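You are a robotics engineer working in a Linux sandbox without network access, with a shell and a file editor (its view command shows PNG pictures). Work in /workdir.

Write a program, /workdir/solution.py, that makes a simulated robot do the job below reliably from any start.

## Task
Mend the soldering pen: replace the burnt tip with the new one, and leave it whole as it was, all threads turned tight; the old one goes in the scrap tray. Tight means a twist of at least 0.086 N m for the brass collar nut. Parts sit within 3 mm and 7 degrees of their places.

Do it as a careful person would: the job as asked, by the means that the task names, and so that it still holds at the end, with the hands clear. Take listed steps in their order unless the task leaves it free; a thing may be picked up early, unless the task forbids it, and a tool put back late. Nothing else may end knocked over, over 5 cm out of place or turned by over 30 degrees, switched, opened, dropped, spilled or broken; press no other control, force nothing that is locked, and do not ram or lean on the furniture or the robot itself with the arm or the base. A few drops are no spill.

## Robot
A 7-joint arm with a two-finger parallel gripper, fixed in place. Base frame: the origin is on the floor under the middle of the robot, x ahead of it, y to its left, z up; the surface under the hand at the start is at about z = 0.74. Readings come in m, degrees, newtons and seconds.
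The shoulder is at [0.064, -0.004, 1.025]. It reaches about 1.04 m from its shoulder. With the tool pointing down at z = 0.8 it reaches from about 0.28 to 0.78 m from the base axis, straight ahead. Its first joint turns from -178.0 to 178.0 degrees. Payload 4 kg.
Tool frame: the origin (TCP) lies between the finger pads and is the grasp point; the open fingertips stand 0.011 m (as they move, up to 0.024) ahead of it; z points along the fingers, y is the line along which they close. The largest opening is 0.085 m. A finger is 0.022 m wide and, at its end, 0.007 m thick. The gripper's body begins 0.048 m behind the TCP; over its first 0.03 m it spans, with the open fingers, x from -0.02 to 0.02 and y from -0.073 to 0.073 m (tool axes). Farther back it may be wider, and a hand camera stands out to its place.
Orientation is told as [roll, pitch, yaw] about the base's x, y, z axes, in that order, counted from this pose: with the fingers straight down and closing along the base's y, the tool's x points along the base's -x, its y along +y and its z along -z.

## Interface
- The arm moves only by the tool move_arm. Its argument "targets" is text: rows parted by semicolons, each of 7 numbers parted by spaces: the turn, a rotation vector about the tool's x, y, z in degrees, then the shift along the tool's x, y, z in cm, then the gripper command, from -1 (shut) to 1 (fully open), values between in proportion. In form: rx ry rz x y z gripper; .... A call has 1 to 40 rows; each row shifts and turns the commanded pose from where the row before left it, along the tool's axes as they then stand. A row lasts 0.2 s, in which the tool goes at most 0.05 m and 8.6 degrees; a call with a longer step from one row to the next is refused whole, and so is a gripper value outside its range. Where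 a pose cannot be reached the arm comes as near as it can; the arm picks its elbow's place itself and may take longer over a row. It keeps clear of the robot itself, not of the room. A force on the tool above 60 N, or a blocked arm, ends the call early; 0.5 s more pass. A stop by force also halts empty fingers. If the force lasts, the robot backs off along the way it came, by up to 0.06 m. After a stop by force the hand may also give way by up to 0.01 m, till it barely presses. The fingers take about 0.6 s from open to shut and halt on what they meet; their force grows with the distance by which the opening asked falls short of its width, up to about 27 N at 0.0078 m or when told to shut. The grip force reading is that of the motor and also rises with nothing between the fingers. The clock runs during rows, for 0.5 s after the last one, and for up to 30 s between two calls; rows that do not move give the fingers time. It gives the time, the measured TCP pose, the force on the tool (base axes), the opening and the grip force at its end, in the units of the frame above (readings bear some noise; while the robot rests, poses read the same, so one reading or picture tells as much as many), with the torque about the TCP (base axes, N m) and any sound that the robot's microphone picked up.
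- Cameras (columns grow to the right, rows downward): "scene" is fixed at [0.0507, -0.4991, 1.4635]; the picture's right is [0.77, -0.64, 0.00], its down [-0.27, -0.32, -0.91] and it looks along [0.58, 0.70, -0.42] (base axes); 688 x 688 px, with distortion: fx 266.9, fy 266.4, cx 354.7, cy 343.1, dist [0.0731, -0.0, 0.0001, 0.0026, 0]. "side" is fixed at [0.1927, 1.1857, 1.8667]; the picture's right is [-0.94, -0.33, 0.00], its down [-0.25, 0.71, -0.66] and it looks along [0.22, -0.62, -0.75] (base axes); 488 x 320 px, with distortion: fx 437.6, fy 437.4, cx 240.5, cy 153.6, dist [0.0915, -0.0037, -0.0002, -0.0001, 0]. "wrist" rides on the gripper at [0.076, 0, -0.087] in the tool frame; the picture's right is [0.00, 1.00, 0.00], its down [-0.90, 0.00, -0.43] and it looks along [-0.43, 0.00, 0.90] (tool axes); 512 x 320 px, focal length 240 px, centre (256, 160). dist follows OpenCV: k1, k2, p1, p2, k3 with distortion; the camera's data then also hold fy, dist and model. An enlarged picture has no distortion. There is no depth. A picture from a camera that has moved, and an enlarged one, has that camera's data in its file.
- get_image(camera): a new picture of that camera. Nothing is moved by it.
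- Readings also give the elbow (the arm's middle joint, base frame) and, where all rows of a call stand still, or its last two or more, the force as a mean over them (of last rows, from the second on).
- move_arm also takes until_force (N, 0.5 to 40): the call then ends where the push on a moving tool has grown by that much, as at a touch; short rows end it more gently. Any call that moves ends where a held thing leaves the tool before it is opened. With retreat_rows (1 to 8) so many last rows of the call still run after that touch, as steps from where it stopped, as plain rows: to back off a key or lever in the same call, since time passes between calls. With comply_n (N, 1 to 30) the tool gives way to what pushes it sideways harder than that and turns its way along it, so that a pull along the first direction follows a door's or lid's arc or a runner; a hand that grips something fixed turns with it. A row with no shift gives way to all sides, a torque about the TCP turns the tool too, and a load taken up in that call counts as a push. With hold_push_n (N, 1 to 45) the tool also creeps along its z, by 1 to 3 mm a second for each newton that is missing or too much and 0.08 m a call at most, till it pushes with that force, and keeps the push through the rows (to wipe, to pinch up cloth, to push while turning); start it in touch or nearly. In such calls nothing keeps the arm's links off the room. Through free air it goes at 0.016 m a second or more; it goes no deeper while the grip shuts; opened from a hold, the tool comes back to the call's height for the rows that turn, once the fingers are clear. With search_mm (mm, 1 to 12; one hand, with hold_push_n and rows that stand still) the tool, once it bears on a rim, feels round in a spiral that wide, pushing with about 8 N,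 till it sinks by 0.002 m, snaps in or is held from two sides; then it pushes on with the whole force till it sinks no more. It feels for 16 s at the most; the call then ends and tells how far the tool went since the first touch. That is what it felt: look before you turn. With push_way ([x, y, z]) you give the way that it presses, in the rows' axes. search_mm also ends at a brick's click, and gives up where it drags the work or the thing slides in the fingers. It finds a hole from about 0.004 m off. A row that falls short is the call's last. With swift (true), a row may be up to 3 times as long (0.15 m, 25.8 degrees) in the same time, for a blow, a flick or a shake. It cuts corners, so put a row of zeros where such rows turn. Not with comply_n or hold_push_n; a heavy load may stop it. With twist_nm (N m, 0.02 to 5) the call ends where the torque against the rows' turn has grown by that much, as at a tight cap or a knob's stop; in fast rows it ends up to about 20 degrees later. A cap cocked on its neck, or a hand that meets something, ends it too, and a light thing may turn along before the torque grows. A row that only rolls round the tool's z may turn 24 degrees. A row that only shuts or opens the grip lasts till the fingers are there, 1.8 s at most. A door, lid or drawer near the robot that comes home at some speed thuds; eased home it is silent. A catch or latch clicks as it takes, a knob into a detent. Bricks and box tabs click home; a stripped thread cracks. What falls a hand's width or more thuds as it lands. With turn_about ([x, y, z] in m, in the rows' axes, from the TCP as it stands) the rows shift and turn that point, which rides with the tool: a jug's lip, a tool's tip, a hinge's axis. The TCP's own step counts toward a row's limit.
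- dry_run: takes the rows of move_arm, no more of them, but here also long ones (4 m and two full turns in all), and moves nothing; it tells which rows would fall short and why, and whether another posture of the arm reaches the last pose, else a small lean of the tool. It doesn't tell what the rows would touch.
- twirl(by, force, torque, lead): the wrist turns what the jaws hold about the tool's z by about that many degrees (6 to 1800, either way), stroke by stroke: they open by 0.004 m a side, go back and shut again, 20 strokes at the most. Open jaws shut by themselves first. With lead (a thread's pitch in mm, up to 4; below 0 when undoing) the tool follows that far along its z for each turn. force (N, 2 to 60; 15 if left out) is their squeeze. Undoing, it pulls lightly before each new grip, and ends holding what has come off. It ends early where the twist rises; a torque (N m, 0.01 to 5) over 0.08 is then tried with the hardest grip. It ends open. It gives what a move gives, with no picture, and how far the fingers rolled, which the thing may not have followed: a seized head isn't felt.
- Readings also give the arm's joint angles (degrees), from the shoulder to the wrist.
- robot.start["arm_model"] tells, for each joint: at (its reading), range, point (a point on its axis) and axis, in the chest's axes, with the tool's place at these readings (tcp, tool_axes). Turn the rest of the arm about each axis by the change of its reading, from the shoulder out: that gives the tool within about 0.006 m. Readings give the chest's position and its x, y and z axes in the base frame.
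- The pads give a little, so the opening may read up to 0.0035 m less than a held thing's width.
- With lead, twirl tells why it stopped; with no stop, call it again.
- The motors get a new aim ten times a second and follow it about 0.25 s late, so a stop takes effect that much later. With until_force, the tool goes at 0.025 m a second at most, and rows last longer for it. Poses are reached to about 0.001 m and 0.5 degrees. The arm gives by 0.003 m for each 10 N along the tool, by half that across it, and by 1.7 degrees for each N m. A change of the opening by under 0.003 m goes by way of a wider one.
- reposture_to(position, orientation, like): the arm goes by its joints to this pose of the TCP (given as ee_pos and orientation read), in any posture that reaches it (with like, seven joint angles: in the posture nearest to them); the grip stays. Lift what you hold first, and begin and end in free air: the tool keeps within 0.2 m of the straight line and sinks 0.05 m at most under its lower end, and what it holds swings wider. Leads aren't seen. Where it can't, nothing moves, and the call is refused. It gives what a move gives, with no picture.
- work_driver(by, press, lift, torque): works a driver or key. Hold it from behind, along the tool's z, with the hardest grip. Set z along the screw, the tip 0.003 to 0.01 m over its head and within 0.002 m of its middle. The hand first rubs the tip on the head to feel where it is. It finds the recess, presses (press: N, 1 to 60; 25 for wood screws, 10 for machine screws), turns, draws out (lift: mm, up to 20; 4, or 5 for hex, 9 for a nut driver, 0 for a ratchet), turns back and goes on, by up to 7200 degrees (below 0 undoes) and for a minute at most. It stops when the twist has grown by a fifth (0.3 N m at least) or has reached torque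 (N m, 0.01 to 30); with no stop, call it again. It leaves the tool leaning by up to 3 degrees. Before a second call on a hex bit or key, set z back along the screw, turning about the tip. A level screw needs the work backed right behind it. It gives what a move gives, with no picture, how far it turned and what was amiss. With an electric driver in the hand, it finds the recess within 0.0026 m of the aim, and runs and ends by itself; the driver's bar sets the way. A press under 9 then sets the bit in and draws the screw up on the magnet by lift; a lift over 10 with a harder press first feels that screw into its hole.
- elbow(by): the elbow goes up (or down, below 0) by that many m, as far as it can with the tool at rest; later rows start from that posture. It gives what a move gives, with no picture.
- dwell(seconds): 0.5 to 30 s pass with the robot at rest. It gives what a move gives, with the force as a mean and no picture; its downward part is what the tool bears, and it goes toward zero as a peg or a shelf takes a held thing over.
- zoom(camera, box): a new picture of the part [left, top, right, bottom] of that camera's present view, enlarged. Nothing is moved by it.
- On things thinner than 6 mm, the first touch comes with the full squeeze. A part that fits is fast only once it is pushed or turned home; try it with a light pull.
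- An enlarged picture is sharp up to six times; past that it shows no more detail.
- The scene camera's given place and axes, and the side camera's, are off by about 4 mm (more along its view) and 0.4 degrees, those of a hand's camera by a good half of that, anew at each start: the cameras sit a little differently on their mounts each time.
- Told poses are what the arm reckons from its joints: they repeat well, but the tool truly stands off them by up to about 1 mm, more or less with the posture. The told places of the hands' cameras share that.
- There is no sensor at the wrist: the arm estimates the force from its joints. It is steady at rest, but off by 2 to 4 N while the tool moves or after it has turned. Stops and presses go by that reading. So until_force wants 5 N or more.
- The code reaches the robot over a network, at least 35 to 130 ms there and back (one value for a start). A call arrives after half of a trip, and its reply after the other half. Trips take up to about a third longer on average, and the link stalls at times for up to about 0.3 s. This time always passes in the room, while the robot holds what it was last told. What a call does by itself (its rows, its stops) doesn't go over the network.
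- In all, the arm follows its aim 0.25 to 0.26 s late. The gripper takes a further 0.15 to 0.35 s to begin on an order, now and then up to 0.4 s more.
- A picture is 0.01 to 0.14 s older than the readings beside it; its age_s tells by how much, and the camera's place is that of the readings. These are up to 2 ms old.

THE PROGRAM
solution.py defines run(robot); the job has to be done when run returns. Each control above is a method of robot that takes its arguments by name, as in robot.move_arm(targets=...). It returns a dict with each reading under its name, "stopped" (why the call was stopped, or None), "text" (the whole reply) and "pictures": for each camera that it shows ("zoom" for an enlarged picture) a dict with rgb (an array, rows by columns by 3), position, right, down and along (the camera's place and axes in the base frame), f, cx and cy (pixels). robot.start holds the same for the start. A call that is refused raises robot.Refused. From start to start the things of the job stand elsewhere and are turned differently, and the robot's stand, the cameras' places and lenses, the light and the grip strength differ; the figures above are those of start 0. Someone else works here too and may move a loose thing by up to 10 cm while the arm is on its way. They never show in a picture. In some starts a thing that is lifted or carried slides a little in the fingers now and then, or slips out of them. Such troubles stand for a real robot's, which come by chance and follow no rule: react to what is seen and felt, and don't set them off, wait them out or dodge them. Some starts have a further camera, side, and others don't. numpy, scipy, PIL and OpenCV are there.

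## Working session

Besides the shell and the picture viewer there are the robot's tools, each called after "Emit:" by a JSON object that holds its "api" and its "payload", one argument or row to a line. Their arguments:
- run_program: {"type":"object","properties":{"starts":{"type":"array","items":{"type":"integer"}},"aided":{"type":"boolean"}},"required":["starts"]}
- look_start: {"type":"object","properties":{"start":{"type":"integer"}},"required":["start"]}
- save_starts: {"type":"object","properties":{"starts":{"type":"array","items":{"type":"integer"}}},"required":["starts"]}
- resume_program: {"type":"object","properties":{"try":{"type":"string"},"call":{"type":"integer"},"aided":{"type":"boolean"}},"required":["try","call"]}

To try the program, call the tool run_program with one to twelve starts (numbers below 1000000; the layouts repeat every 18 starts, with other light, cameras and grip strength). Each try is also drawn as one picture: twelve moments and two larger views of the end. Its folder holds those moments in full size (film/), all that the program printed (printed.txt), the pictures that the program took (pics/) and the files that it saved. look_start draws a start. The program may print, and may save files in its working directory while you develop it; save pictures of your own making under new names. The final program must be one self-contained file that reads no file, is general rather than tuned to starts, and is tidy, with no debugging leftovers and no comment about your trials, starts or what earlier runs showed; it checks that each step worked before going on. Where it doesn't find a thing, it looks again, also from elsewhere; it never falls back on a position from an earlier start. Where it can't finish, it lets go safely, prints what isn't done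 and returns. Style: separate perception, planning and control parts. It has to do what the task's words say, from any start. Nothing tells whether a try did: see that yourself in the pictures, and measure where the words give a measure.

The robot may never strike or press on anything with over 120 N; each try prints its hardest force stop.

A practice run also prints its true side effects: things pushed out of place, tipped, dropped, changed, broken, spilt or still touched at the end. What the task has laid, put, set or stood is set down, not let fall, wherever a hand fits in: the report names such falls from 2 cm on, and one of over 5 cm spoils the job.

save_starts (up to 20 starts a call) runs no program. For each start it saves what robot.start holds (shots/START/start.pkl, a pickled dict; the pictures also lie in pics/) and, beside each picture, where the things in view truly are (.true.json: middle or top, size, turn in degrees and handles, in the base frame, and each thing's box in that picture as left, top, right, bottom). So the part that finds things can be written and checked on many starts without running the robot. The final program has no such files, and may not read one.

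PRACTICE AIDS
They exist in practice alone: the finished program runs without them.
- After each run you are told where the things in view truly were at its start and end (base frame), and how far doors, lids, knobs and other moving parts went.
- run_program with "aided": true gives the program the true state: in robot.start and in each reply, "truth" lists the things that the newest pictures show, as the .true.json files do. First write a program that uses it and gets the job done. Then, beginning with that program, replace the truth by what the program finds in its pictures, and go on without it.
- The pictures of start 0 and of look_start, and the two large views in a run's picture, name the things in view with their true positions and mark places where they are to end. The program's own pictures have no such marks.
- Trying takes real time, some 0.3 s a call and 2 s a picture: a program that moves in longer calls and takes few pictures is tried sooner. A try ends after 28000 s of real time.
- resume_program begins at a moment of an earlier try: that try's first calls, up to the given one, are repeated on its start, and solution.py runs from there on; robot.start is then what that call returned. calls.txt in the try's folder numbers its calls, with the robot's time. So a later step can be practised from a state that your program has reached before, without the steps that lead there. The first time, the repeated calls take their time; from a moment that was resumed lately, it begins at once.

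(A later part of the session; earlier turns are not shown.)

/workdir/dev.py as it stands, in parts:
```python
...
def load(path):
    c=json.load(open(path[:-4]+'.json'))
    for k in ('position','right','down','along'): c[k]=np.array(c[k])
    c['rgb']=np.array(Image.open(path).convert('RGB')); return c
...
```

Emit:
{"api": "run_program", "payload": {
  "starts": [16,21,25,27,28,29,30,35,36,37,42,43],
  "aided": true
}}

```text
start 16: the program ran to its end; ended at 459 s after 322 calls; force stops 0; side effects: none; picture: runs/020_start16/film.png
truly, at the start (base frame, m): new tip middle [0.453, 0.428, 0.772], turned -105.0 degrees; steel barrel middle [0.6, 0.3, 0.902], turned -90.0 degrees; brass collar nut middle [0.6, 0.3, 0.875], turned -90.0 degrees; scrap top [0.516, 0.176, 0.744], turned -118.0 degrees
truly, at the end (base frame, m): new tip middle [0.6, 0.299, 0.922], turned -122.0 degrees; steel barrel middle [0.601, 0.3, 0.902], turned -81.0 degrees; brass collar nut middle [0.6, 0.3, 0.875], turned 65.0 degrees; burnt tip middle [0.51, 0.186, 0.748], turned -128.0 degrees; scrap top [0.516, 0.176, 0.744], turned -118.0 degrees; scrap tray middle [0.516, 0.176, 0.749], turned -118.0 degrees; wooden tip rest middle [0.521, 0.409, 0.751], turned -105.0 degrees; blue patch plug middle [0.482, -0.016, 0.746], turned 0.0 degrees; red patch plug middle [0.576, -0.013, 0.746], turned 0.0 degrees; yellow patch plug middle [0.435, -0.026, 0.746], turned 0.0 degrees
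end t 459.0 calls 322

start 21: the program ran to its end; ended at 479 s after 322 calls; force stops 0; side effects: none; picture: runs/020_start21/film.png
truly, at the start (base frame, m): new tip middle [0.382, 0.323, 0.772], turned -67.0 degrees; steel barrel middle [0.5, 0.25, 0.902], turned -90.0 degrees; brass collar nut middle [0.5, 0.25, 0.875], turned -90.0 degrees; burnt tip middle [0.5, 0.25, 0.922], turned -90.0 degrees; scrap top [0.476, 0.098, 0.744], turned -99.0 degrees
truly, at the end (base frame, m): new tip middle [0.5, 0.25, 0.922], turned -69.0 degrees; steel barrel middle [0.5, 0.25, 0.902], turned -34.0 degrees; brass collar nut middle [0.5, 0.25, 0.875], turned 24.0 degrees; burnt tip middle [0.481, 0.101, 0.748], turned -134.0 degrees; scrap top [0.476, 0.098, 0.744], turned -99.0 degrees; scrap tray middle [0.476, 0.098, 0.749], turned -99.0 degrees; wooden tip rest middle [0.446, 0.35, 0.751], turned -67.0 degrees; tip leaflet middle [0.74, 0.229, 0.873], turned -100.0 degrees; blue patch plug middle [0.382, -0.066, 0.746], turned 0.0 degrees
end t 478.7 calls 322

start 25: the program ran to its end; ended at 351 s after 231 calls; force stops 0; side effects: none; picture: runs/020_start25/film.png
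truly, at the start (base frame, m): new tip middle [0.452, 0.327, 0.772], turned -87.0 degrees; steel barrel middle [0.55, 0.25, 0.902], turned -90.0 degrees; brass collar nut middle [0.55, 0.25, 0.875], turned -90.0 degrees; burnt tip middle [0.55, 0.25, 0.922], turned -90.0 degrees; scrap top [0.535, 0.078, 0.744], turned -97.0 degrees
truly, at the end (base frame, m): new tip middle [0.452, 0.327, 0.772], turned -87.0 degrees; steel barrel middle [0.451, 0.231, 0.766], turned 56.0 degrees; brass collar nut middle [0.451, 0.232, 0.746], turned -179.0 degrees; burnt tip middle [0.55, 0.249, 0.922], turned -90.0 degrees; scrap top [0.535, 0.078, 0.744], turned -97.0 degrees; wooden tip rest middle [0.522, 0.331, 0.751], turned -87.0 degrees; scrap tray middle [0.535, 0.078, 0.749], turned -97.0 degrees; tip leaflet middle [0.766, 0.213, 0.873], turned -86.0 degrees; blue patch plug middle [0.432, -0.066, 0.746], turned 0.0 degrees
Setback while trying to find the pen: the arm did not get there (out of reach, approached as far as the arm can).
Setback while trying to take off the barrel: the arm did not get there (out of reach, approached as far as the arm can).
Setback while trying to take off the barrel: the arm did not get there (out of reach, approached as far as the arm can).
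Setback while trying to take off the barrel: the arm did not get there (out of reach, approached as far as the arm can).
Setback while trying to take off the barrel: the arm did not get there (out of reach, approached as far as the arm can).
Setback while trying to take off the barrel: the fingers missed the barrel.
Not done: take off the barrel; put the burnt tip in the scrap tray; fit the new tip; put the barrel back; tighten the collar nut
end t 351.1 calls 231

start 27: the program ran to its end; ended at 446 s after 317 calls; force stops 0; side effects: none; picture: runs/020_start27/film.png
truly, at the start (base frame, m): new tip middle [0.312, 0.514, 0.772], turned -77.0 degrees; steel barrel middle [0.4, 0.4, 0.902], turned -90.0 degrees; brass collar nut middle [0.4, 0.4, 0.875], turned -90.0 degrees; burnt tip middle [0.4, 0.4, 0.922], turned -90.0 degrees; scrap top [0.287, 0.291, 0.744], turned -77.0 degrees; scrap tray middle [0.287, 0.291, 0.749], turned -77.0 degrees
truly, at the end (base frame, m): new tip middle [0.4, 0.4, 0.922], turned -94.0 degrees; steel barrel middle [0.4, 0.4, 0.902], turned -61.0 degrees; brass collar nut middle [0.4, 0.4, 0.875], turned -23.0 degrees; burnt tip middle [0.275, 0.288, 0.748], turned -79.0 degrees; scrap top [0.287, 0.291, 0.744], turned -77.0 degrees; scrap tray middle [0.287, 0.291, 0.749], turned -77.0 degrees; wooden tip rest middle [0.381, 0.53, 0.751], turned -77.0 degrees; blue patch plug middle [0.282, 0.084, 0.746], turned 0.0 degrees; red patch plug middle [0.376, 0.087, 0.746], turned 0.0 degrees; yellow patch plug middle [0.235, 0.074, 0.746], turned 0.0 degrees; tip leaflet middle [0.667, 0.38, 0.873], turned -83.0 degrees
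end t 446.5 calls 317

start 28: the program ran to its end; ended at 465 s after 321 calls; force stops 0; side effects: none; picture: runs/020_start28/film.png
truly, at the start (base frame, m): new tip middle [0.375, 0.536, 0.772], turned -79.0 degrees; steel barrel middle [0.45, 0.4, 0.902], turned -90.0 degrees; brass collar nut middle [0.45, 0.4, 0.875], turned -90.0 degrees; scrap top [0.348, 0.272, 0.744], turned -90.0 degrees
truly, at the end (base frame, m): new tip middle [0.45, 0.4, 0.922], turned -92.0 degrees; steel barrel middle [0.45, 0.401, 0.902], turned -65.0 degrees; brass collar nut middle [0.45, 0.4, 0.875], turned 122.0 degrees; burnt tip middle [0.337, 0.266, 0.748], turned -89.0 degrees; scrap top [0.348, 0.272, 0.744], turned -90.0 degrees; scrap tray middle [0.348, 0.272, 0.749], turned -90.0 degrees; blue patch plug middle [0.332, 0.084, 0.746], turned 0.0 degrees; tip leaflet middle [0.693, 0.359, 0.873], turned -92.0 degrees; red patch plug middle [0.426, 0.087, 0.746], turned 0.0 degrees; wooden tip rest middle [0.443, 0.55, 0.751], turned -79.0 degrees; yellow patch plug middle [0.285, 0.074, 0.746], turned 0.0 degrees
end t 465.2 calls 321

start 29: the program ran to its end; ended at 462 s after 325 calls; force stops 0; side effects: none; picture: runs/020_start29/film.png
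truly, at the start (base frame, m): new tip middle [0.441, 0.479, 0.772], turned -100.0 degrees; steel barrel middle [0.6, 0.35, 0.902], turned -90.0 degrees; brass collar nut middle [0.6, 0.35, 0.875], turned -90.0 degrees; scrap top [0.584, 0.224, 0.744], turned -127.0 degrees
truly, at the end (base frame, m): new tip middle [0.6, 0.35, 0.922], turned -118.0 degrees; steel barrel middle [0.6, 0.35, 0.902], turned -74.0 degrees; brass collar nut middle [0.6, 0.35, 0.875], turned 48.0 degrees; burnt tip middle [0.575, 0.229, 0.748], turned -110.0 degrees; scrap top [0.584, 0.224, 0.744], turned -127.0 degrees; scrap tray middle [0.584, 0.224, 0.749], turned -127.0 degrees; wooden tip rest middle [0.51, 0.466, 0.751], turned -100.0 degrees; blue patch plug middle [0.482, 0.034, 0.746], turned 0.0 degrees; yellow patch plug middle [0.435, 0.024, 0.746], turned 0.0 degrees; tip leaflet middle [0.825, 0.348, 0.873], turned -89.0 degrees; red patch plug middle [0.576, 0.037, 0.746], turned 0.0 degrees
end t 462.0 calls 325

start 30: the program ran to its end; ended at 521 s after 351 calls; force stops 0; side effects: none; picture: runs/020_start30/film.png
truly, at the start (base frame, m): new tip middle [0.396, 0.461, 0.772], turned -87.0 degrees; steel barrel middle [0.45, 0.3, 0.902], turned -90.0 degrees; brass collar nut middle [0.45, 0.3, 0.875], turned -90.0 degrees; scrap top [0.439, 0.167, 0.744], turned -68.0 degrees
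truly, at the end (base frame, m): new tip middle [0.45, 0.3, 0.922], turned -106.0 degrees; steel barrel middle [0.45, 0.3, 0.902], turned -72.0 degrees; brass collar nut middle [0.45, 0.3, 0.875], turned -1.0 degrees; burnt tip middle [0.433, 0.166, 0.748], turned -103.0 degrees; scrap top [0.439, 0.166, 0.744], turned -68.0 degrees; scrap tray middle [0.439, 0.166, 0.749], turned -68.0 degrees; wooden tip rest middle [0.465, 0.465, 0.751], turned -87.0 degrees; blue patch plug middle [0.332, -0.016, 0.746], turned 0.0 degrees; tip leaflet middle [0.709, 0.261, 0.873], turned -97.0 degrees; red patch plug middle [0.426, -0.013, 0.746], turned 0.0 degrees
Setback while trying to put the barrel back: the barrel slid down in the fingers.
end t 521.1 calls 351

start 35: the program ran to its end; ended at 461 s after 323 calls; force stops 0; side effects: none; picture: runs/020_start35/film.png
truly, at the start (base frame, m): new tip middle [0.456, 0.42, 0.772], turned -109.0 degrees; steel barrel middle [0.45, 0.3, 0.902], turned -90.0 degrees; brass collar nut middle [0.45, 0.3, 0.875], turned -90.0 degrees; scrap top [0.452, 0.139, 0.744], turned -100.0 degrees
truly, at the end (base frame, m): new tip middle [0.45, 0.3, 0.922], turned -124.0 degrees; steel barrel middle [0.451, 0.3, 0.902], turned -48.0 degrees; brass collar nut middle [0.45, 0.3, 0.875], turned 10.0 degrees; burnt tip middle [0.443, 0.15, 0.748], turned -121.0 degrees; scrap top [0.451, 0.139, 0.744], turned -100.0 degrees; scrap tray middle [0.451, 0.139, 0.749], turned -100.0 degrees; wooden tip rest middle [0.521, 0.397, 0.751], turned -109.0 degrees; blue patch plug middle [0.332, -0.016, 0.746], turned 0.0 degrees; red patch plug middle [0.426, -0.013, 0.746], turned 0.0 degrees
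end t 460.6 calls 323

start 36: the program ran to its end; ended at 437 s after 311 calls; force stops 0; side effects: none; picture: runs/020_start36/film.png
truly, at the start (base frame, m): new tip middle [0.461, 0.588, 0.772], turned -84.0 degrees; steel barrel middle [0.5, 0.45, 0.902], turned -90.0 degrees; brass collar nut middle [0.5, 0.45, 0.875], turned -90.0 degrees; burnt tip middle [0.5, 0.45, 0.922], turned -90.0 degrees; scrap top [0.395, 0.442, 0.744], turned -178.0 degrees; white patch plug middle [0.429, -0.016, 0.744], turned 0.0 degrees; blue patch lead middle [0.382, -0.035, 0.743]; yellow patch plug middle [0.335, 0.124, 0.746], turned 0.0 degrees; blue patch plug middle [0.382, 0.134, 0.746], turned 0.0 degrees; red patch lead middle [0.476, -0.035, 0.743]; yellow patch lead middle [0.335, -0.11, 0.742]; black patch plug middle [0.523, -0.013, 0.746], turned 0.0 degrees; red patch plug middle [0.476, 0.137, 0.746], turned 0.0 degrees; white patch lead middle [0.429, -0.185, 0.742]; blue patch plug middle [0.382, -0.204, 0.746], turned 0.0 degrees
truly, at the end (base frame, m): new tip middle [0.5, 0.45, 0.922], turned -95.0 degrees; steel barrel middle [0.5, 0.45, 0.902], turned -65.0 degrees; brass collar nut middle [0.5, 0.45, 0.875], turned 50.0 degrees; burnt tip middle [0.389, 0.442, 0.748], turned -72.0 degrees; scrap top [0.395, 0.443, 0.744], turned -178.0 degrees; scrap tray middle [0.395, 0.443, 0.749], turned -178.0 degrees; blue patch plug middle [0.382, 0.134, 0.746], turned 0.0 degrees; red patch plug middle [0.476, 0.137, 0.746], turned 0.0 degrees; yellow patch plug middle [0.335, 0.124, 0.746], turned 0.0 degrees; wooden tip rest middle [0.531, 0.595, 0.751], turned -84.0 degrees
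end t 436.6 calls 311

start 37: the program ran to its end; ended at 12 s after 7 calls; force stops 0; side effects: none; picture: runs/020_start37/film.png
truly, at the start (base frame, m): new tip middle [0.308, 0.626, 0.772], turned -100.0 degrees; steel barrel middle [0.45, 0.45, 0.902], turned -90.0 degrees; brass collar nut middle [0.45, 0.45, 0.875], turned -90.0 degrees; burnt tip middle [0.45, 0.45, 0.922], turned -90.0 degrees; scrap top [0.416, 0.284, 0.744], turned -115.0 degrees
truly, at the end (base frame, m): new tip middle [0.308, 0.626, 0.772], turned -100.0 degrees; steel barrel middle [0.45, 0.45, 0.902], turned -90.0 degrees; brass collar nut middle [0.45, 0.45, 0.875], turned -90.0 degrees; burnt tip middle [0.45, 0.45, 0.922], turned -90.0 degrees; scrap top [0.416, 0.284, 0.744], turned -115.0 degrees; blue patch plug middle [0.332, 0.134, 0.746], turned 0.0 degrees; yellow patch plug middle [0.285, 0.124, 0.746], turned 0.0 degrees; scrap tray middle [0.416, 0.284, 0.749], turned -115.0 degrees; red patch plug middle [0.426, 0.137, 0.746], turned 0.0 degrees; white patch plug middle [0.379, -0.016, 0.744], turned 0.0 degrees; blue patch lead middle [0.332, -0.035, 0.743]
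Setback while trying to find the pen: the arm did not get there (out of reach, approached as far as the arm can).
Setback while trying to find the pen: the arm did not get there (out of reach, approached as far as the arm can).
Setback while trying to find the pen: the arm did not get there (out of reach, approached as far as the arm can).
Setback while trying to find the pen: the arm did not get there (out of reach, approached as far as the arm can).
Setback while trying to find the pen: the arm did not get there (out of reach, approached as far as the arm can).
Not done: find the pen; undo the collar nut; take off the barrel; put the burnt tip in the scrap tray; fit the new tip; put the barrel back; tighten the collar nut
end t 11.5 calls 7

start 42: the program ran to its end; ended at 494 s after 319 calls; force stops 0; side effects: none; picture: runs/020_start42/film.png
truly, at the start (base frame, m): new tip middle [0.465, 0.458, 0.772], turned -71.0 degrees; steel barrel middle [0.6, 0.4, 0.902], turned -90.0 degrees; brass collar nut middle [0.6, 0.4, 0.875], turned -90.0 degrees; burnt tip middle [0.6, 0.4, 0.922], turned -90.0 degrees; scrap top [0.582, 0.227, 0.744], turned -71.0 degrees; yellow patch plug middle [0.435, 0.074, 0.746], turned 0.0 degrees; blue patch plug middle [0.482, 0.084, 0.746], turned 0.0 degrees; red patch plug middle [0.576, 0.087, 0.746], turned 0.0 degrees
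truly, at the end (base frame, m): new tip middle [0.601, 0.4, 0.922], turned -80.0 degrees; steel barrel middle [0.601, 0.4, 0.902], turned -62.0 degrees; brass collar nut middle [0.6, 0.4, 0.875], turned 114.0 degrees; burnt tip middle [0.573, 0.235, 0.748], turned -114.0 degrees; scrap top [0.582, 0.227, 0.744], turned -71.0 degrees; scrap tray middle [0.582, 0.227, 0.749], turned -71.0 degrees; wooden tip rest middle [0.531, 0.48, 0.751], turned -71.0 degrees; blue patch plug middle [0.482, 0.084, 0.746], turned 0.0 degrees; yellow patch plug middle [0.435, 0.074, 0.746], turned 0.0 degrees; red patch plug middle [0.576, 0.087, 0.746], turned 0.0 degrees
end t 493.7 calls 319

start 43: the program ran to its end; ended at 465 s after 329 calls; force stops 0; side effects: none; picture: runs/020_start43/film.png
truly, at the start (base frame, m): new tip middle [0.452, 0.327, 0.772], turned -87.0 degrees; steel barrel middle [0.55, 0.25, 0.902], turned -90.0 degrees; brass collar nut middle [0.55, 0.25, 0.875], turned -90.0 degrees; scrap top [0.535, 0.078, 0.744], turned -97.0 degrees
truly, at the end (base frame, m): new tip middle [0.55, 0.25, 0.922], turned -95.0 degrees; steel barrel middle [0.55, 0.25, 0.902], turned -35.0 degrees; brass collar nut middle [0.55, 0.25, 0.875], turned 36.0 degrees; burnt tip middle [0.527, 0.087, 0.748], turned -130.0 degrees; scrap top [0.535, 0.077, 0.744], turned -97.0 degrees; wooden tip rest middle [0.522, 0.331, 0.751], turned -87.0 degrees; scrap tray middle [0.535, 0.077, 0.749], turned -97.0 degrees; tip leaflet middle [0.766, 0.213, 0.873], turned -86.0 degrees; blue patch plug middle [0.432, -0.066, 0.746], turned 0.0 degrees
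Setback while trying to take off the barrel: the part slipped out of the fingers.
end t 465.4 calls 329
```

```bash
cd /workdir && cat runs/020_start37/log.txt | cut -c1-330; echo; grep -n "out of reach" runs/020_start25/log.txt | cut -c1-330; head -8 runs/020_start25/log.txt | cut -c1-250; echo; grep -n "^!! take \|^!! bring" -B14 -A3 runs/020_start30/log.txt | cut -c1-300;  echo; grep -n "^!! take " -B14 -A3 runs/020_start43/log.txt | cut -c1-330
```

```text
## measure_pen 
1 move 1.2 [0.3633, 0.0974, 1.2106] [0.0, 0.0, 0.0] F [-0.3, -0.1, 0.0] -0.02 w 0.0344 0.0 [76, 21, 137]     | new ([0.308, 0.626, 0.772], -100.0, 0) | bar ([0.45, 0.45, 0.902], -90.0, 0) | nut ([0.45, 0.45, 0.875], -90.0, 0) | old ([0.45, 0.45, 0.922], -90.0, 0)
   > find_pen [0.4513 0.4494 0.9   ]
## inspect_pen [0.4513 0.4494 0.9   ] 
2 move 3.8 [0.3796, 0.2832, 1.1559] [0.2, 0.0, 5.7] F [0.5, -1.4, 0.9] -0.05 w 0.0344 0.0 [98, 32, 117]   {'out of reach, approached as far as the arm can': 'row 9 (row 9: joint 1 at its end (1 is at the shoulder); short by 0.016 m and 1.0 degrees)'}  | tray ([0.416, 0.284, 0.749], -115.0, 0)
!! inspect_pen Setback('the arm did not get there (out of reach, approached as far as the arm can)')
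!! measure_pen Setback('the arm did not get there (out of reach, approached as far as the arm can)')
## free_hand 
## measure_pen 
   > find_pen [0.4516 0.4472 0.9   ]
## inspect_pen [0.4516 0.4472 0.9   ] 
3 move 5.2 [0.3801, 0.2841, 1.1561] [0.2, 0.0, 5.6] F [1.5, -0.5, 0.4] 0.02 w 0.0344 0.1 [96, 33, 116]   {'out of reach, approached as far as the arm can': 'row 3 (row 3: joint 1 at its end (1 is at the shoulder); short by 0.027 m and 1.0 degrees)'} 
!! inspect_pen Setback('the arm did not get there (out of reach, approached as far as the arm can)')
!! measure_pen Setback('the arm did not get there (out of reach, approached as far as the arm can)')
## free_hand 
## measure_pen 
   > find_pen [0.4521 0.4481 0.9   ]
## inspect_pen [0.4521 0.4481 0.9   ] 
4 move 6.6 [0.3803, 0.2834, 1.1564] [0.3, -0.1, 5.2] F [1.4, -0.2, 0.8] -0.05 w 0.0344 0.0 [95, 34, 115]   {'out of reach, approached as far as the arm can': 'row 3 (row 3: joint 1 at its end (1 is at the shoulder); short by 0.028 m and 1.0 degrees)'} 
!! inspect_pen Setback('the arm did not get there (out of reach, approached as far as the arm can)')
!! measure_pen Setback('the arm did not get there (out of reach, approached as far as the arm can)')
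## free_hand 
## measure_pen 
   > find_pen [0.4523 0.4474 0.9   ]
## inspect_pen [0.4523 0.4474 0.9   ] 
5 move 7.9 [0.3816, 0.2829, 1.1573] [0.3, -0.1, 5.2] F [0.7, 0.1, 0.9] 0.0 w 0.0344 0.3 [95, 34, 115]   {'out of reach, approached as far as the arm can': 'row 3 (row 3: joint 1 at its end (1 is at the shoulder); short by 0.028 m and 1.0 degrees)'} 
!! inspect_pen Setback('the arm did not get there (out of reach, approached as far as the arm can)')
!! measure_pen Setback('the arm did not get there (out of reach, approached as far as the arm can)')
## free_hand 
## measure_pen 
   > find_pen [0.4536 0.4469 0.9   ]
## inspect_pen [0.4536 0.4469 0.9   ] 
6 move 9.3 [0.3823, 0.2828, 1.1584] [0.2, -0.6, 4.7] F [0.5, 0.2, 1.0] -0.09 w 0.0344 0.2 [95, 34, 115]   {'out of reach, approached as far as the arm can': 'row 3 (row 3: joint 1 at its end (1 is at the shoulder); short by 0.028 m and 1.0 degrees)'} 
!! inspect_pen Setback('the arm did not get there (out of reach, approached as far as the arm can)')
!! measure_pen Setback('the arm did not get there (out of reach, approached as far as the arm can)')
## free_hand 
## withdraw 
7 move 11.5 [0.3061, 0.2257, 1.0994] [0.1, 0.3, -1.3] F [1.1, -0.3, 1.4] 0.01 w 0.0344 0.0 [81, 24, 108]    

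14:8 move 13.3 [0.4941, 0.2683, 1.1101] [1.3, -0.4, -9.3] F [2.3, -1.4, 0.5] 0.04 w 0.0336 0.0 [94, 49, 108]   {'out of reach, approached as far as the arm can': 'row 3 (row 3: joint 1 at its end (1 is at the shoulder); short by 0.035 m and 2.0 degrees)'} 
15:!! inspect_pen Setback('the arm did not get there (out of reach, approached as far as the arm can)')
16:!! measure_pen Setback('the arm did not get there (out of reach, approached as far as the arm can)')
40:25 elbo 33.3 [0.5489, 0.2518, 0.9804] [1.4, -0.3, -13.5] F [0.9, -0.1, 0.2] 0.02 w 0.0336 0.0 [117, 41, 113]   {'out of reach, approached as far as the arm can': 'row 1'} 
135:108 elbo 185.9 [0.5502, 0.2497, 0.9791] [0.0, -0.1, -13.5] F [-1.3, 1.6, 0.3] 0.13 w 0.0343 0.0 [112, 45, 111]   {'out of reach, approached as far as the arm can': 'row 1'} 
165:125 move 208.1 [0.5516, 0.2535, 1.0246] [0.0, -0.1, -97.6] F [-1.1, 0.1, -0.8] 0.14 w 0.0105 12.2 [90, 60, 20]   {'out of reach, approached as far as the arm can': 'row 3 (row 3: joint 1 at its end (1 is at the shoulder); short by 0.006 m and 3.0 degrees)'}  | bar ([0.552, 0.254, 1.011], -76.0, 0) | nut ([0.551, 0.254, 0.985
166:!! bring Setback('the arm did not get there (out of reach, approached as far as the arm can)')
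167:!! put Setback('the arm did not get there (out of reach, approached as far as the arm can)')
168:!! take_off_barrel Setback('the arm did not get there (out of reach, approached as far as the arm can)')
219:153 move 245.5 [0.5518, 0.2533, 1.025] [0.1, 0.0, -97.8] F [-1.9, -0.1, 0.6] -0.06 w 0.0112 12.0 [95, 56, 22]   {'out of reach, approached as far as the arm can': 'row 3 (row 3: joint 1 at its end (1 is at the shoulder); short by 0.006 m and 4.0 degrees)'}  | bar ([0.552, 0.253, 1.011], -51.0, 0) | nut ([0.552, 0.253, 0.985]
220:!! bring Setback('the arm did not get there (out of reach, approached as far as the arm can)')
221:!! put Setback('the arm did not get there (out of reach, approached as far as the arm can)')
222:!! take_off_barrel Setback('the arm did not get there (out of reach, approached as far as the arm can)')
273:181 move 283.2 [0.5517, 0.2542, 1.0243] [0.0, 0.2, -96.9] F [1.3, 1.8, -0.3] 0.19 w 0.0105 11.4 [96, 56, 23]   {'out of reach, approached as far as the arm can': 'row 3 (row 3: joint 1 at its end (1 is at the shoulder); short by 0.005 m and 3.0 degrees)'}  | bar ([0.552, 0.254, 1.011], -29.0, 0) | nut ([0.552, 0.254, 0.985],
274:!! bring Setback('the arm did not get there (out of reach, approached as far as the arm can)')
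275:!! put Setback('the arm did not get there (out of reach, approached as far as the arm can)')
276:!! take_off_barrel Setback('the arm did not get there (out of reach, approached as far as the arm can)')
324:206 move 317.9 [0.552, 0.2546, 1.0242] [0.6, 0.1, -75.1] F [0.8, 2.0, 1.9] 0.0 w 0.0105 12.3 [97, 55, 45]   {'out of reach, approached as far as the arm can': 'row 3 (row 3: joint 1 at its end (1 is at the shoulder); short by 0.009 m and 4.0 degrees)'}  | bar ([0.552, 0.255, 1.011], -9.0, 1) | nut ([0.553, 0.255, 0.985], 116
325:!! bring Setback('the arm did not get there (out of reach, approached as far as the arm can)')
326:!! put Setback('the arm did not get there (out of reach, approached as far as the arm can)')
327:!! take_off_barrel Setback('the arm did not get there (out of reach, approached as far as the arm can)')
331:207 move 319.0 [0.5528, 0.2534, 1.0244] [-0.1, 0.4, -75.6] F [-0.9, 1.4, 1.5] 0.09 w 0.0105 12.2 [98, 54, 45]   {'out of reach, approached as far as the arm can': 'row 3 (row 3: joint 1 at its end (1 is at the shoulder); short by 0.007 m and 7.0 degrees)'}  | bar ([0.553, 0.253, 1.011], -9.0, 0) | nut ([0.553, 0.253, 0.985],
332:!! bring Setback('the arm did not get there (out of reach, approached as far as the arm can)')
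333:!! put Setback('the arm did not get there (out of reach, approached as far as the arm can)')
## measure_pen 
1 move 1.4 [0.3702, 0.068, 1.186] [0.0, -0.1, 0.0] F [0.6, 0.1, 0.5] 0.0 w 0.0336 0.0 [73, 23, 139]     | new ([0.452, 0.327, 0.772], -87.0, 0) | bar ([0.55, 0.25, 0.902], -90.0, 0) | nut ([0.55, 0.25, 0.875], -90.0, 0) | old ([0.55, 0.25, 0.922], -9
   > find_pen [0.5542 0.256  0.9   ]
## inspect_pen [0.5542 0.256  0.9   ] 
2 move 9.2 [0.4941, 0.2683, 1.11] [1.3, -0.4, -9.3] F [0.8, -0.8, -0.8] 0.04 w 0.0336 0.0 [94, 49, 108]     | rest ([0.522, 0.331, 0.751], -87.0, 0) | tray ([0.535, 0.078, 0.749], -97.0, 0)
3 dwel 10.2 [0.4941, 0.2683, 1.1101] [1.3, -0.4, -9.3] F [1.8, -0.5, -0.7] 0.03 w 0.0336 0.0 [94, 49, 108]    
4 zoom [159, 143, 352, 264] 
   > calibrate_on_pads (([-0.0003, -0.0014,  0.0031, -0.0002,  0.0002,  0.0004]), (0.9532462187522538))

294-   > locate_upright (([0.3764, 0.3729, 0.7401]), (0.8942427424464635))
295-## take barrel Place(foot=array([0.3764, 0.3729, 0.7401]), depth=0.007, yaw=np.float64(1.7378489603367058)) 
296-196 move 287.1 [0.376, 0.3724, 0.826] [-0.2, 0.2, 2.0] F [0.1, 1.4, -0.5] -0.11 w 0.034 0.0 [-11, 9, 125]    
297-197 move 288.2 [0.3768, 0.3731, 0.7986] [-0.2, 0.2, 2.0] F [0.2, 0.5, -0.7] -0.06 w 0.034 0.0 [-10, 10, 124]    
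298-198 move 289.8 [0.3761, 0.3725, 0.7788] [0.2, 0.0, 1.5] F [0.1, 0.2, 0.6] 0.04 w 0.034 0.1 [-10, 11, 123] 12   
299-## grip barrel 
300-199 move 291.8 [0.376, 0.3725, 0.7788] [0.2, 0.0, 1.5] F [0.0, 0.2, 0.6] 0.05 w 0.0108 14.6 [-10, 11, 123]     | bar ([0.376, 0.373, 0.766], 26.0, 0)
301-## work_free 
302-200 move 293.9 [0.376, 0.3726, 0.7936] [0.2, -0.1, 1.5] F [0.4, -0.8, -2.4] -0.25 w 0.0104 14.5 [-11, 11, 123] 6    | bar ([0.376, 0.373, 0.774], 24.0, 0) | nut ([0.376, 0.373, 0.748], 120.0, 0)
303-201 move 295.8 [0.3757, 0.3735, 0.8205] [0.2, -0.1, 1.5] F [-1.0, 0.1, 0.4] -0.05 w 0.0104 15.2 [-10, 9, 125] 12    | bar ([0.376, 0.373, 0.801], 24.0, 0) | nut ([0.376, 0.373, 0.775], 120.0, 0)
304-## hang 
305-202 dwel 296.9 [0.3757, 0.3735, 0.8202] [0.2, -0.1, 1.5] F [-1.0, -0.1, 0.4] -0.01 w 0.0104 14.9 [-10, 9, 125]    
306-203 zoom [162, 154, 353, 273] 
307-   > measure_hang ((0.04514431931806804), (0.9083559778290214))
308:!! take Setback('the barrel slid down in the fingers')
309-!! put_on_barrel Setback('the barrel slid down in the fingers')
310-## free_hand 
311-## put Place(foot=array([0.3764, 0.3729, 0.7401]), depth=0.007, yaw=np.float64(1.7378489603367058)) 

126-   > choose_parking [0.5742 0.4239 0.7403]
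127-   > clear_yaw -1.5600986301643474
128-## take barrel Place(foot=array([0.5502, 0.2499, 0.8763]), depth=0.07600000000000001, yaw=np.float64(-103.5689423504991)) 
129-104 move 159.6 [0.5498, 0.2501, 0.9624] [0.0, -0.2, -103.4] F [1.2, -1.7, 1.8] -0.02 w 0.034 0.0 [0, 0, 49]    
130-105 move 160.5 [0.55, 0.2493, 0.9343] [0.0, -0.2, -103.2] F [1.6, -0.5, 0.6] -0.01 w 0.034 0.0 [1, -1, 50]    
131-106 move 161.9 [0.5505, 0.2497, 0.915] [0.0, -0.1, -103.7] F [0.6, 0.0, 2.5] -0.05 w 0.034 0.0 [1, -1, 50] 12   
132-## grip barrel 
133-107 move 163.0 [0.5503, 0.2498, 0.9147] [0.0, -0.1, -103.7] F [-0.4, -1.0, 1.7] -0.04 w 0.0108 14.6 [1, -1, 50]     | bar ([0.55, 0.25, 0.902], -84.0, 0)
134-## work_free 
135-108 move 164.5 [0.5498, 0.2498, 0.9209] [0.0, -0.1, -103.7] F [-0.7, 1.2, -0.6] -0.07 w 0.0108 15.8 [1, -1, 50] 6 stopped in row 5: the force on the tool changed by as much a   | bar ([0.55, 0.25, 0.908], -83.0, 0) | nut ([0.55, 0.25, 0.882], 9.0, 0)
136-109 move 165.2 [0.5506, 0.2499, 0.9225] [0.0, -0.2, -103.7] F [-1.1, 0.7, -0.2] 0.0 w 0.0108 15.7 [1, 0, 50]     | bar ([0.55, 0.25, 0.91], -83.0, 0) | nut ([0.55, 0.25, 0.883], 9.0, 0) | old ([0.55, 0.25, 0.923], -90.0, 0)
137-110 move 166.3 [0.5503, 0.2499, 0.9222] [0.1, 0.3, -78.6] F [-1.2, 0.3, -1.1] -0.12 w 0.0108 15.0 [-6, 4, 72]     | bar ([0.55, 0.25, 0.909], -58.0, 1) | nut ([0.55, 0.25, 0.883], 34.0, 1) | old ([0.55, 0.25, 0.922], -90.0, 1)
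138-111 move 167.5 [0.5504, 0.2498, 0.9296] [0.1, 0.3, -78.6] F [-1.9, -1.9, -0.8] 0.18 w 0.0108 15.1 [-6, 4, 72] 6    | bar ([0.55, 0.25, 0.917], -58.0, 0) | nut ([0.55, 0.25, 0.89], 34.0, 0) | old ([0.55, 0.25, 0.922], -89.0, 1)
139-112 move 169.9 [0.5506, 0.2495, 0.9659] [0.3, 0.2, -78.7] F [0.4, 2.0, 1.5] -0.1 w 0.02 0.1 [-6, 4, 72] 12 stopped in row 10: the held thing left the tool; the command   | bar ([0.55, 0.25, 0.902], -56.0, 0) | nut ([0.55, 0.25, 0.881], 39.0, 0) | old ([0.55, 0.25, 0.922], -101.0, 1)
140:!! take Slipped('the part slipped out of the fingers')
141-!! take_off_barrel Slipped('the part slipped out of the fingers')
142-## free_hand 
143-## put Place(foot=array([0.5502, 0.2499, 0.8763]), depth=0.07600000000000001, yaw=np.float64(-103.5689423504991)) 
```

Emit:
{"api": "save_starts", "payload": {
  "starts": [25,37,43,42,44,45,46,47,48,49,50,51,52,53,54,55,60,61,78,96]
}}

```text
shots/25: start.pkl, pics/000_scene.true.json, pics/000_wrist.true.json, pics/000_side.true.json
shots/37: start.pkl, pics/000_scene.true.json, pics/000_wrist.true.json, pics/000_side.true.json
shots/43: start.pkl, pics/000_scene.true.json, pics/000_wrist.true.json, pics/000_side.true.json
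shots/42: start.pkl, pics/000_scene.true.json, pics/000_wrist.true.json, pics/000_side.true.json
shots/44: start.pkl, pics/000_scene.true.json, pics/000_wrist.true.json, pics/000_side.true.json
shots/45: start.pkl, pics/000_scene.true.json, pics/000_wrist.true.json, pics/000_side.true.json
shots/46: start.pkl, pics/000_scene.true.json, pics/000_wrist.true.json, pics/000_side.true.json
shots/47: start.pkl, pics/000_scene.true.json, pics/000_wrist.true.json, pics/000_side.true.json
shots/48: start.pkl, pics/000_scene.true.json, pics/000_wrist.true.json, pics/000_side.true.json
shots/49: start.pkl, pics/000_scene.true.json, pics/000_wrist.true.json, pics/000_side.true.json
shots/50: start.pkl, pics/000_scene.true.json, pics/000_wrist.true.json, pics/000_side.true.json
shots/51: start.pkl, pics/000_scene.true.json, pics/000_wrist.true.json, pics/000_side.true.json
shots/52: start.pkl, pics/000_scene.true.json, pics/000_wrist.true.json, pics/000_side.true.json
shots/53: start.pkl, pics/000_scene.true.json, pics/000_wrist.true.json, pics/000_side.true.json
shots/54: start.pkl, pics/000_scene.true.json, pics/000_wrist.true.json, pics/000_side.true.json
shots/55: start.pkl, pics/000_scene.true.json, pics/000_wrist.true.json, pics/000_side.true.json
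shots/60: start.pkl, pics/000_scene.true.json, pics/000_wrist.true.json, pics/000_side.true.json
shots/61: start.pkl, pics/000_scene.true.json, pics/000_wrist.true.json, pics/000_side.true.json
shots/78: start.pkl, pics/000_scene.true.json, pics/000_wrist.true.json, pics/000_side.true.json
shots/96: start.pkl, pics/000_scene.true.json, pics/000_wrist.true.json, pics/000_side.true.json
```

```bash
cd /workdir && python3 - <<'E'
import pickle,glob,numpy as np
np.set_printoptions(precision=3,suppress=True,linewidth=200)
for s in sorted(int(d.split('/')[1]) for d in glob.glob('shots/*')):
    S=pickle.load(open(f'shots/{s}/start.pkl','rb'))
    ax=np.array(S['chest axes'])
    print(s,s%18,S['ee_pos'],S['orientation'],S['joint angles'],S['chest position'],round(np.degrees(np.arctan2(ax[0,1],ax[0,0]))),S['elbow'],np.array(S['arm_model']['point'])[0],S['arm_model']['range'][0])
for s in (0,37):
    S=pickle.load(open(f'shots/{s}/start.pkl','rb'))
    print(S['arm_model']); print(S['text'] if 'text' in S else S.keys())
E
grep -n "^!! take " -A22 runs/020_start43/log.txt | cut -c1-330
```

```text
0 0 [0.2902, 0.2392, 1.1269] [0.0, 0.0, 0.0] [45.1, 2.4, -0.7, 89.2, 0.0, 88.4, 134.1] [0.0001, -0.0001, 1.0249] 0 [0.0759, 0.0091, 1.4451] [ 0.06   0.    -0.128] [-175.0, 175.0]
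1 1 [0.2522, 0.2791, 1.1553] [0.0, 0.0, 0.0] [54.7, 3.4, -0.5, 82.9, 0.0, 93.7, 124.7] [0.0, -0.0, 1.0246] 0 [0.0789, 0.0171, 1.4451] [ 0.06   0.    -0.128] [-175.0, 175.0]
2 2 [0.2129, 0.3103, 1.171] [0.0, 0.0, 0.0] [65.1, 4.5, 1.8, 78.9, -0.2, 96.6, 116.6] [0.0, 0.0, 1.0248] 0 [0.079, 0.0278, 1.444] [ 0.06   0.    -0.128] [-175.0, 175.0]
3 3 [0.1563, 0.3422, 1.1406] [0.0, 0.0, 0.0] [73.0, 5.7, -1.3, 83.1, 0.1, 91.2, 105.8] [-0.0, 0.0001, 1.0249] 0 [0.0769, 0.0379, 1.4439] [ 0.06   0.    -0.128] [-175.0, 175.0]
4 4 [0.2925, 0.3548, 1.0999] [0.0, 0.0, 0.0] [58.5, 15.2, 2.7, 78.7, -0.7, 86.1, 124.1] [0.0, 0.0, 1.0249] 0 [0.122, 0.0911, 1.4311] [ 0.06   0.    -0.128] [-175.0, 175.0]
5 5 [0.2338, 0.3743, 1.1215] [0.0, 0.0, 0.0] [65.8, 13.5, 1.3, 77.0, -0.3, 89.5, 115.4] [-0.0001, -0.0, 1.0247] 0 [0.1051, 0.0869, 1.434] [ 0.06   0.    -0.128] [-175.0, 175.0]
6 6 [0.3701, 0.2731, 1.1381] [0.0, 0.0, 0.0] [41.5, 13.6, 0.4, 73.9, -0.1, 92.5, 138.9] [-0.0, 0.0001, 1.0246] 0 [0.1379, 0.0612, 1.4341] [ 0.06   0.    -0.128] [-175.0, 175.0]
7 7 [0.15, 0.3451, 1.1641] [0.0, 0.0, -0.1] [77.3, 5.9, 2.5, 78.6, -0.3, 95.5, 105.1] [-0.0, 0.0002, 1.0246] 0 [0.075, 0.0412, 1.4432] [ 0.06   0.    -0.128] [-175.0, 175.0]
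8 8 [0.0282, 0.3749, 1.1418] [0.0, 0.0, -0.1] [97.4, 8.4, 3.2, 79.7, -0.4, 91.9, 85.8] [0.0002, 0.0, 1.0247] 0 [0.057, 0.0621, 1.4409] [ 0.06   0.    -0.128] [-175.0, 175.0]
9 9 [0.3406, 0.309, 1.1672] [0.0, 0.0, 0.0] [49.3, 14.5, 2.6, 67.3, -0.7, 98.2, 133.0] [-0.0002, -0.0001, 1.0247] 0 [0.1331, 0.077, 1.4319] [ 0.06   0.    -0.128] [-175.0, 175.0]
10 10 [0.2502, 0.2812, 1.1386] [-0.1, 0.1, 0.1] [54.8, 3.5, -0.9, 85.9, 0.0, 90.7, 124.3] [0.0, 0.0001, 1.0246] 0 [0.0791, 0.018, 1.4451] [ 0.06   0.    -0.128] [-175.0, 175.0]
11 11 [0.3228, 0.2697, 1.1227] [0.0, 0.0, -0.2] [45.3, 8.5, -0.4, 83.1, 0.1, 88.4, 134.2] [-0.0002, -0.0, 1.0247] 0 [0.1079, 0.0399, 1.4411] [ 0.06   0.    -0.128] [-175.0, 175.0]
12 12 [0.0927, 0.364, 1.1837] [0.0, 0.0, 0.0] [92.5, 7.4, 9.5, 73.3, -1.2, 99.4, 96.7] [0.0001, -0.0, 1.0248] 0 [0.0629, 0.055, 1.4421] [ 0.06   0.    -0.128] [-175.0, 175.0]
13 13 [0.3721, 0.0541, 1.1839] [0.0, 0.0, 0.0] [115.5, -23.0, 72.8, 81.9, 22.6, 104.1, 141.7] [0.0001, -0.0001, 1.0248] 0 [0.1371, -0.139, 1.414] [ 0.06   0.    -0.128] [-175.0, 175.0]
14 14 [0.1924, 0.3231, 1.1002] [0.0, 0.0, 0.0] [66.6, 5.0, -0.9, 91.2, 0.1, 83.7, 112.4] [-0.0001, 0.0001, 1.0248] 0 [0.0801, 0.0319, 1.444] [ 0.06   0.    -0.128] [-175.0, 175.0]
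15 15 [0.3377, 0.1654, 1.1775] [0.0, 0.0, -0.1] [17.2, 2.0, -14.0, 80.4, 0.5, 97.6, 148.8] [0.0, -0.0, 1.0246] 0 [0.0742, -0.0009, 1.4449] [ 0.06   0.    -0.128] [-175.0, 175.0]
16 16 [0.29, 0.2401, 1.1978] [0.0, 0.0, 0.0] [46.3, 3.3, 0.3, 75.2, 0.0, 101.5, 134.0] [0.0002, 0.0, 1.0247] 0 [0.0812, 0.0141, 1.4449] [ 0.06   0.    -0.128] [-175.0, 175.0]
17 17 [0.3563, 0.1221, 1.2256] [0.0, 0.0, 0.0] [17.0, 2.8, -5.5, 70.6, 0.3, 106.6, 157.5] [-0.0001, 0.0, 1.0248] 0 [0.08, 0.0012, 1.4448] [ 0.06   0.    -0.128] [-175.0, 175.0]
25 7 [0.3703, 0.0677, 1.1858] [0.0, -0.1, -0.1] [118.6, -23.4, 72.6, 81.5, 23.1, 104.6, 138.7] [-0.0, -0.0001, 1.0249] 0 [0.1462, -0.1372, 1.413] [ 0.06   0.    -0.128] [-175.0, 175.0]
37 1 [0.3632, 0.0973, 1.2105] [0.0, 0.0, 0.0] [125.0, -20.7, 75.9, 76.0, 21.1, 108.0, 136.7] [0.0001, 0.0002, 1.0248] 0 [0.1501, -0.1109, 1.4209] [ 0.06   0.    -0.128] [-175.0, 175.0]
42 6 [0.3973, 0.1583, 1.1509] [0.0, 0.0, -0.2] [-1.7, 10.3, -33.5, 77.7, 5.7, 93.7, 148.8] [0.0001, 0.0, 1.0248] 0 [0.1318, -0.0089, 1.439] [ 0.06   0.    -0.128] [-175.0, 175.0]
43 7 [0.1649, 0.3378, 1.179] [0.0, 0.0, 0.0] [78.2, 5.6, 6.5, 76.2, -0.7, 98.2, 108.2] [-0.0001, 0.0, 1.025] 0 [0.0739, 0.04, 1.4431] [ 0.06   0.    -0.128] [-175.0, 175.0]
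44 8 [0.0526, 0.3725, 1.1235] [0.0, -0.1, 0.0] [90.1, 8.0, -1.1, 83.5, 0.2, 88.4, 88.9] [0.0001, -0.0, 1.0247] 0 [0.0648, 0.0591, 1.4411] [ 0.06   0.    -0.128] [-175.0, 175.0]
45 9 [0.4115, 0.2063, 1.0999] [0.0, 0.0, 0.0] [10.5, 14.8, -26.6, 81.0, 6.6, 85.7, 143.3] [-0.0, 0.0, 1.025] 0 [0.1642, 0.0131, 1.4322] [ 0.06   0.    -0.128] [-175.0, 175.0]
46 10 [0.2835, 0.3228, 1.0999] [-0.1, 0.0, 0.0] [54.2, 10.9, -1.1, 84.3, 0.2, 84.9, 124.7] [0.0, -0.0, 1.0248] 0 [0.111, 0.0619, 1.4379] [ 0.06   0.    -0.128] [-175.0, 175.0]
47 11 [0.3469, 0.1464, 1.1945] [0.1, -0.1, 0.1] [26.1, 1.7, -0.8, 77.5, 0.0, 100.6, 153.2] [0.0001, 0.0002, 1.0246] 0 [0.0738, 0.0009, 1.4451] [ 0.06   0.    -0.128] [-175.0, 175.0]
48 12 [0.3632, 0.0988, 1.174] [0.2, 0.1, -0.2] [120.7, -20.1, 75.4, 83.7, 19.6, 100.8, 137.5] [-0.0002, -0.0, 1.0248] 0 [0.1401, -0.114, 1.4221] [ 0.06   0.    -0.128] [-175.0, 175.0]
49 13 [0.3648, 0.0924, 1.1446] [0.0, 0.0, 0.0] [119.6, -22.4, 74.1, 89.4, 21.6, 96.5, 135.9] [-0.0, 0.0002, 1.0248] 0 [0.145, -0.129, 1.416] [ 0.06   0.    -0.128] [-175.0, 175.0]
50 14 [0.0429, 0.374, 1.0999] [0.0, 0.0, 0.0] [92.1, 8.4, -0.4, 87.4, 0.0, 84.2, 87.6] [0.0001, 0.0002, 1.0248] 0 [0.063, 0.062, 1.4408] [ 0.06   0.    -0.128] [-175.0, 175.0]
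51 15 [0.111, 0.3595, 1.1357] [0.0, 0.1, 0.0] [81.4, 6.7, -0.4, 82.9, 0.0, 90.5, 98.3] [0.0, -0.0001, 1.0248] 0 [0.0731, 0.048, 1.4429] [ 0.06   0.    -0.128] [-175.0, 175.0]
52 16 [0.3365, 0.1686, 1.1421] [0.0, 0.0, 0.0] [20.2, 1.6, -11.4, 87.3, 0.3, 91.1, 148.5] [0.0001, -0.0001, 1.0248] 0 [0.0719, -0.0021, 1.4449] [ 0.06   0.    -0.128] [-175.0, 175.0]
53 17 [0.3209, 0.2909, 1.1231] [0.0, 0.0, 0.0] [47.7, 10.4, -0.3, 80.7, 0.1, 88.9, 132.0] [-0.0001, -0.0, 1.0248] 0 [0.115, 0.053, 1.439] [ 0.06   0.    -0.128] [-175.0, 175.0]
54 0 [0.374, 0.0426, 1.2033] [0.0, 0.0, -0.1] [117.4, -25.2, 71.1, 77.9, 25.3, 109.0, 140.5] [0.0002, -0.0, 1.0248] 0 [0.149, -0.1499, 1.4079] [ 0.06   0.    -0.128] [-175.0, 175.0]
55 1 [0.165, 0.3378, 1.1004] [0.1, 0.0, 0.0] [72.2, 5.6, -0.4, 90.5, 0.0, 83.8, 107.4] [0.0001, 0.0, 1.0247] 0 [0.0779, 0.0371, 1.4442] [ 0.06   0.    -0.128] [-175.0, 175.0]
60 6 [0.2766, 0.2546, 1.1562] [0.0, 0.0, 0.0] [49.1, 2.8, -0.3, 83.4, 0.0, 93.7, 130.6] [-0.0001, 0.0, 1.0249] 0 [0.0779, 0.0118, 1.4448] [ 0.06   0.    -0.128] [-175.0, 175.0]
61 7 [0.1887, 0.3252, 1.126] [0.0, 0.0, 0.1] [68.0, 4.8, -0.2, 86.7, 0.0, 88.5, 111.9] [0.0001, 0.0, 1.0247] 0 [0.0779, 0.0312, 1.4441] [ 0.06   0.    -0.128] [-175.0, 175.0]
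78 6 [0.2941, 0.2345, 1.1409] [0.2, -0.1, -0.1] [44.8, 2.2, 0.0, 86.9, -0.1, 90.8, 135.1] [-0.0, 0.0, 1.0247] 0 [0.075, 0.008, 1.4452] [ 0.06   0.    -0.128] [-175.0, 175.0]
96 6 [0.3723, 0.2696, 1.135] [0.0, 0.0, 0.0] [37.3, 13.7, -4.5, 74.4, 1.0, 91.9, 138.3] [0.0, -0.0001, 1.0249] 0 [0.1419, 0.056, 1.4338] [ 0.06   0.    -0.128] [-175.0, 175.0]
{'at': [45.15, 2.44, -0.74, 89.18, 0.01, 88.36, 134.11], 'range': [[-175.0, 175.0], [-126.0, 126.0], [-175.0, 175.0], [2.0, 145.0], [-175.0, 175.0], [-117.0, 117.0], [-175.0, 175.0]], 'point': [[0.06, 0.0, -0.1284], [0.0638, -0.0038, 0.0], [0.0746, -0.0019, 0.2102], [0.0764, 0.0088, 0.4204], [0.2168, 0.1629, 0.4145], [0.2904, 0.239, 0.4115], [0.2903, 0.2392, 0.244]], 'axis': [[0.0, 0.0, 1.0], [-0.7089, 0.7053, 0.0], [-0.03, -0.0302, -0.9991], [-0.7179, 0.6961, 0.0005], [-0.6959, -0.7176, 0.0283], [-0.7179, 0.6961, 0.0003], [0.0, -0.0004, 1.0]], 'slides': [False, False, False, False, False, False, False], 'tcp': [0.2903, 0.2392, 0.102], 'tool_axes': [[-1.0, 0.0002, 0.0], [0.0002, 1.0, 0.0004], [0.0, 0.0004, -1.0]]}
t: 0.0
ee_pos: [0.2902, 0.2392, 1.1269]
orientation: [0.0, 0.0, 0.0]
ft_force: [0.0, 0.0, 0.0]
ft_torque: [0.0, 0.0, 0.0]
grip_width: 0.0853
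grip_force: 0.0
joint angles: [45.1, 2.4, -0.7, 89.2, 0.0, 88.4, 134.1]
elbow: [0.0759, 0.0091, 1.4451]
chest position: [0.0001, -0.0001, 1.0249]
chest axes: [[1.0, -0.0002, 0.0], [0.0002, 1.0, 0.0], [0.0, 0.0, 1.0]]
{'at': [125.0, -20.72, 75.86, 76.04, 21.15, 108.02, 136.75], 'range': [[-175.0, 175.0], [-126.0, 126.0], [-175.0, 175.0], [2.0, 145.0], [-175.0, 175.0], [-117.0, 117.0], [-175.0, 175.0]], 'point': [[0.06, 0.0, -0.1284], [0.0644, 0.0031, 0.0], [0.1123, -0.0542, 0.1968], [0.1504, -0.1114, 0.3957], [0.2902, 0.0283, 0.4624], [0.3635, 0.0974, 0.4952], [0.3633, 0.0975, 0.3277]], 'axis': [[0.0, 0.0, 1.0], [-0.8192, -0.5735, 0.0], [-0.2029, 0.2898, -0.9353], [-0.7203, 0.6029, 0.3431], [-0.6927, -0.6515, -0.3094], [-0.6851, 0.7284, 0.0001], [0.0, -0.0001, 1.0]], 'slides': [False, False, False, False, False, False, False], 'tcp': [0.3633, 0.0976, 0.1857], 'tool_axes': [[-1.0, 0.0001, 0.0], [0.0001, 1.0, 0.0001], [0.0, 0.0001, -1.0]]}
t: 0.0
ee_pos: [0.3632, 0.0973, 1.2105]
orientation: [0.0, 0.0, 0.0]
ft_force: [0.0, 0.0, 0.0]
ft_torque: [0.0, 0.0, 0.0]
grip_width: 0.0853
grip_force: 0.1
joint angles: [125.0, -20.7, 75.9, 76.0, 21.1, 108.0, 136.7]
elbow: [0.1501, -0.1109, 1.4209]
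chest position: [0.0001, 0.0002, 1.0248]
chest axes: [[1.0, -0.0002, 0.0], [0.0002, 1.0, 0.0], [0.0, 0.0, 1.0]]
140:!! take Slipped('the part slipped out of the fingers')
141-!! take_off_barrel Slipped('the part slipped out of the fingers')
142-## free_hand 
143-## put Place(foot=array([0.5502, 0.2499, 0.8763]), depth=0.07600000000000001, yaw=np.float64(-103.5689423504991)) 
144-## bring Place(foot=array([0.5502, 0.2499, 0.8763]), depth=0.07600000000000001, yaw=np.float64(-103.5689423504991)) 
145-## lower Place(foot=array([0.5502, 0.2499, 0.8763]), depth=0.07600000000000001, yaw=np.float64(-103.5689423504991)) 
146-## hang 
147-113 dwel 170.9 [0.5502, 0.2497, 0.9638] [0.1, 0.1, -78.6] F [1.9, 3.1, 0.1] -0.09 w 0.0064 0.0 [-6, 4, 72]    
148-114 zoom [160, 157, 350, 276] 
149-   > measure_hang ((0.060101182622578915), (0.23859568882286092))
150-!! hang Setback('the barrel does not sit straight in the fingers')
151-!! lower Setback('the barrel does not sit straight in the fingers')
152-!! put Setback('the barrel does not sit straight in the fingers')
153-115 move 172.2 [0.5503, 0.2497, 0.9638] [0.1, 0.1, -78.6] F [2.2, 3.2, -0.2] -0.09 w 0.0344 0.1 [-6, 4, 72]    
154-## take_off_barrel 
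155-116 move 174.5 [0.5498, 0.2502, 0.9973] [-0.2, 0.1, -13.5] F [0.0, 1.9, -0.4] 0.02 w 0.0344 0.2 [-22, 14, 130]    
156-## bare_spot 
157-## search bare spot on the bench [0.5502 0.2499 0.9003] 
158-117 get_image  
159-## bare_spot_in 
160-   > choose_parking [0.5742 0.4239 0.7403]
161-   > clear_yaw -1.5600986301643474
162-## take barrel Place(foot=array([0.5502, 0.2499, 0.8763]), depth=0.07600000000000001, yaw=np.float64(-103.5689423504991)) 
```

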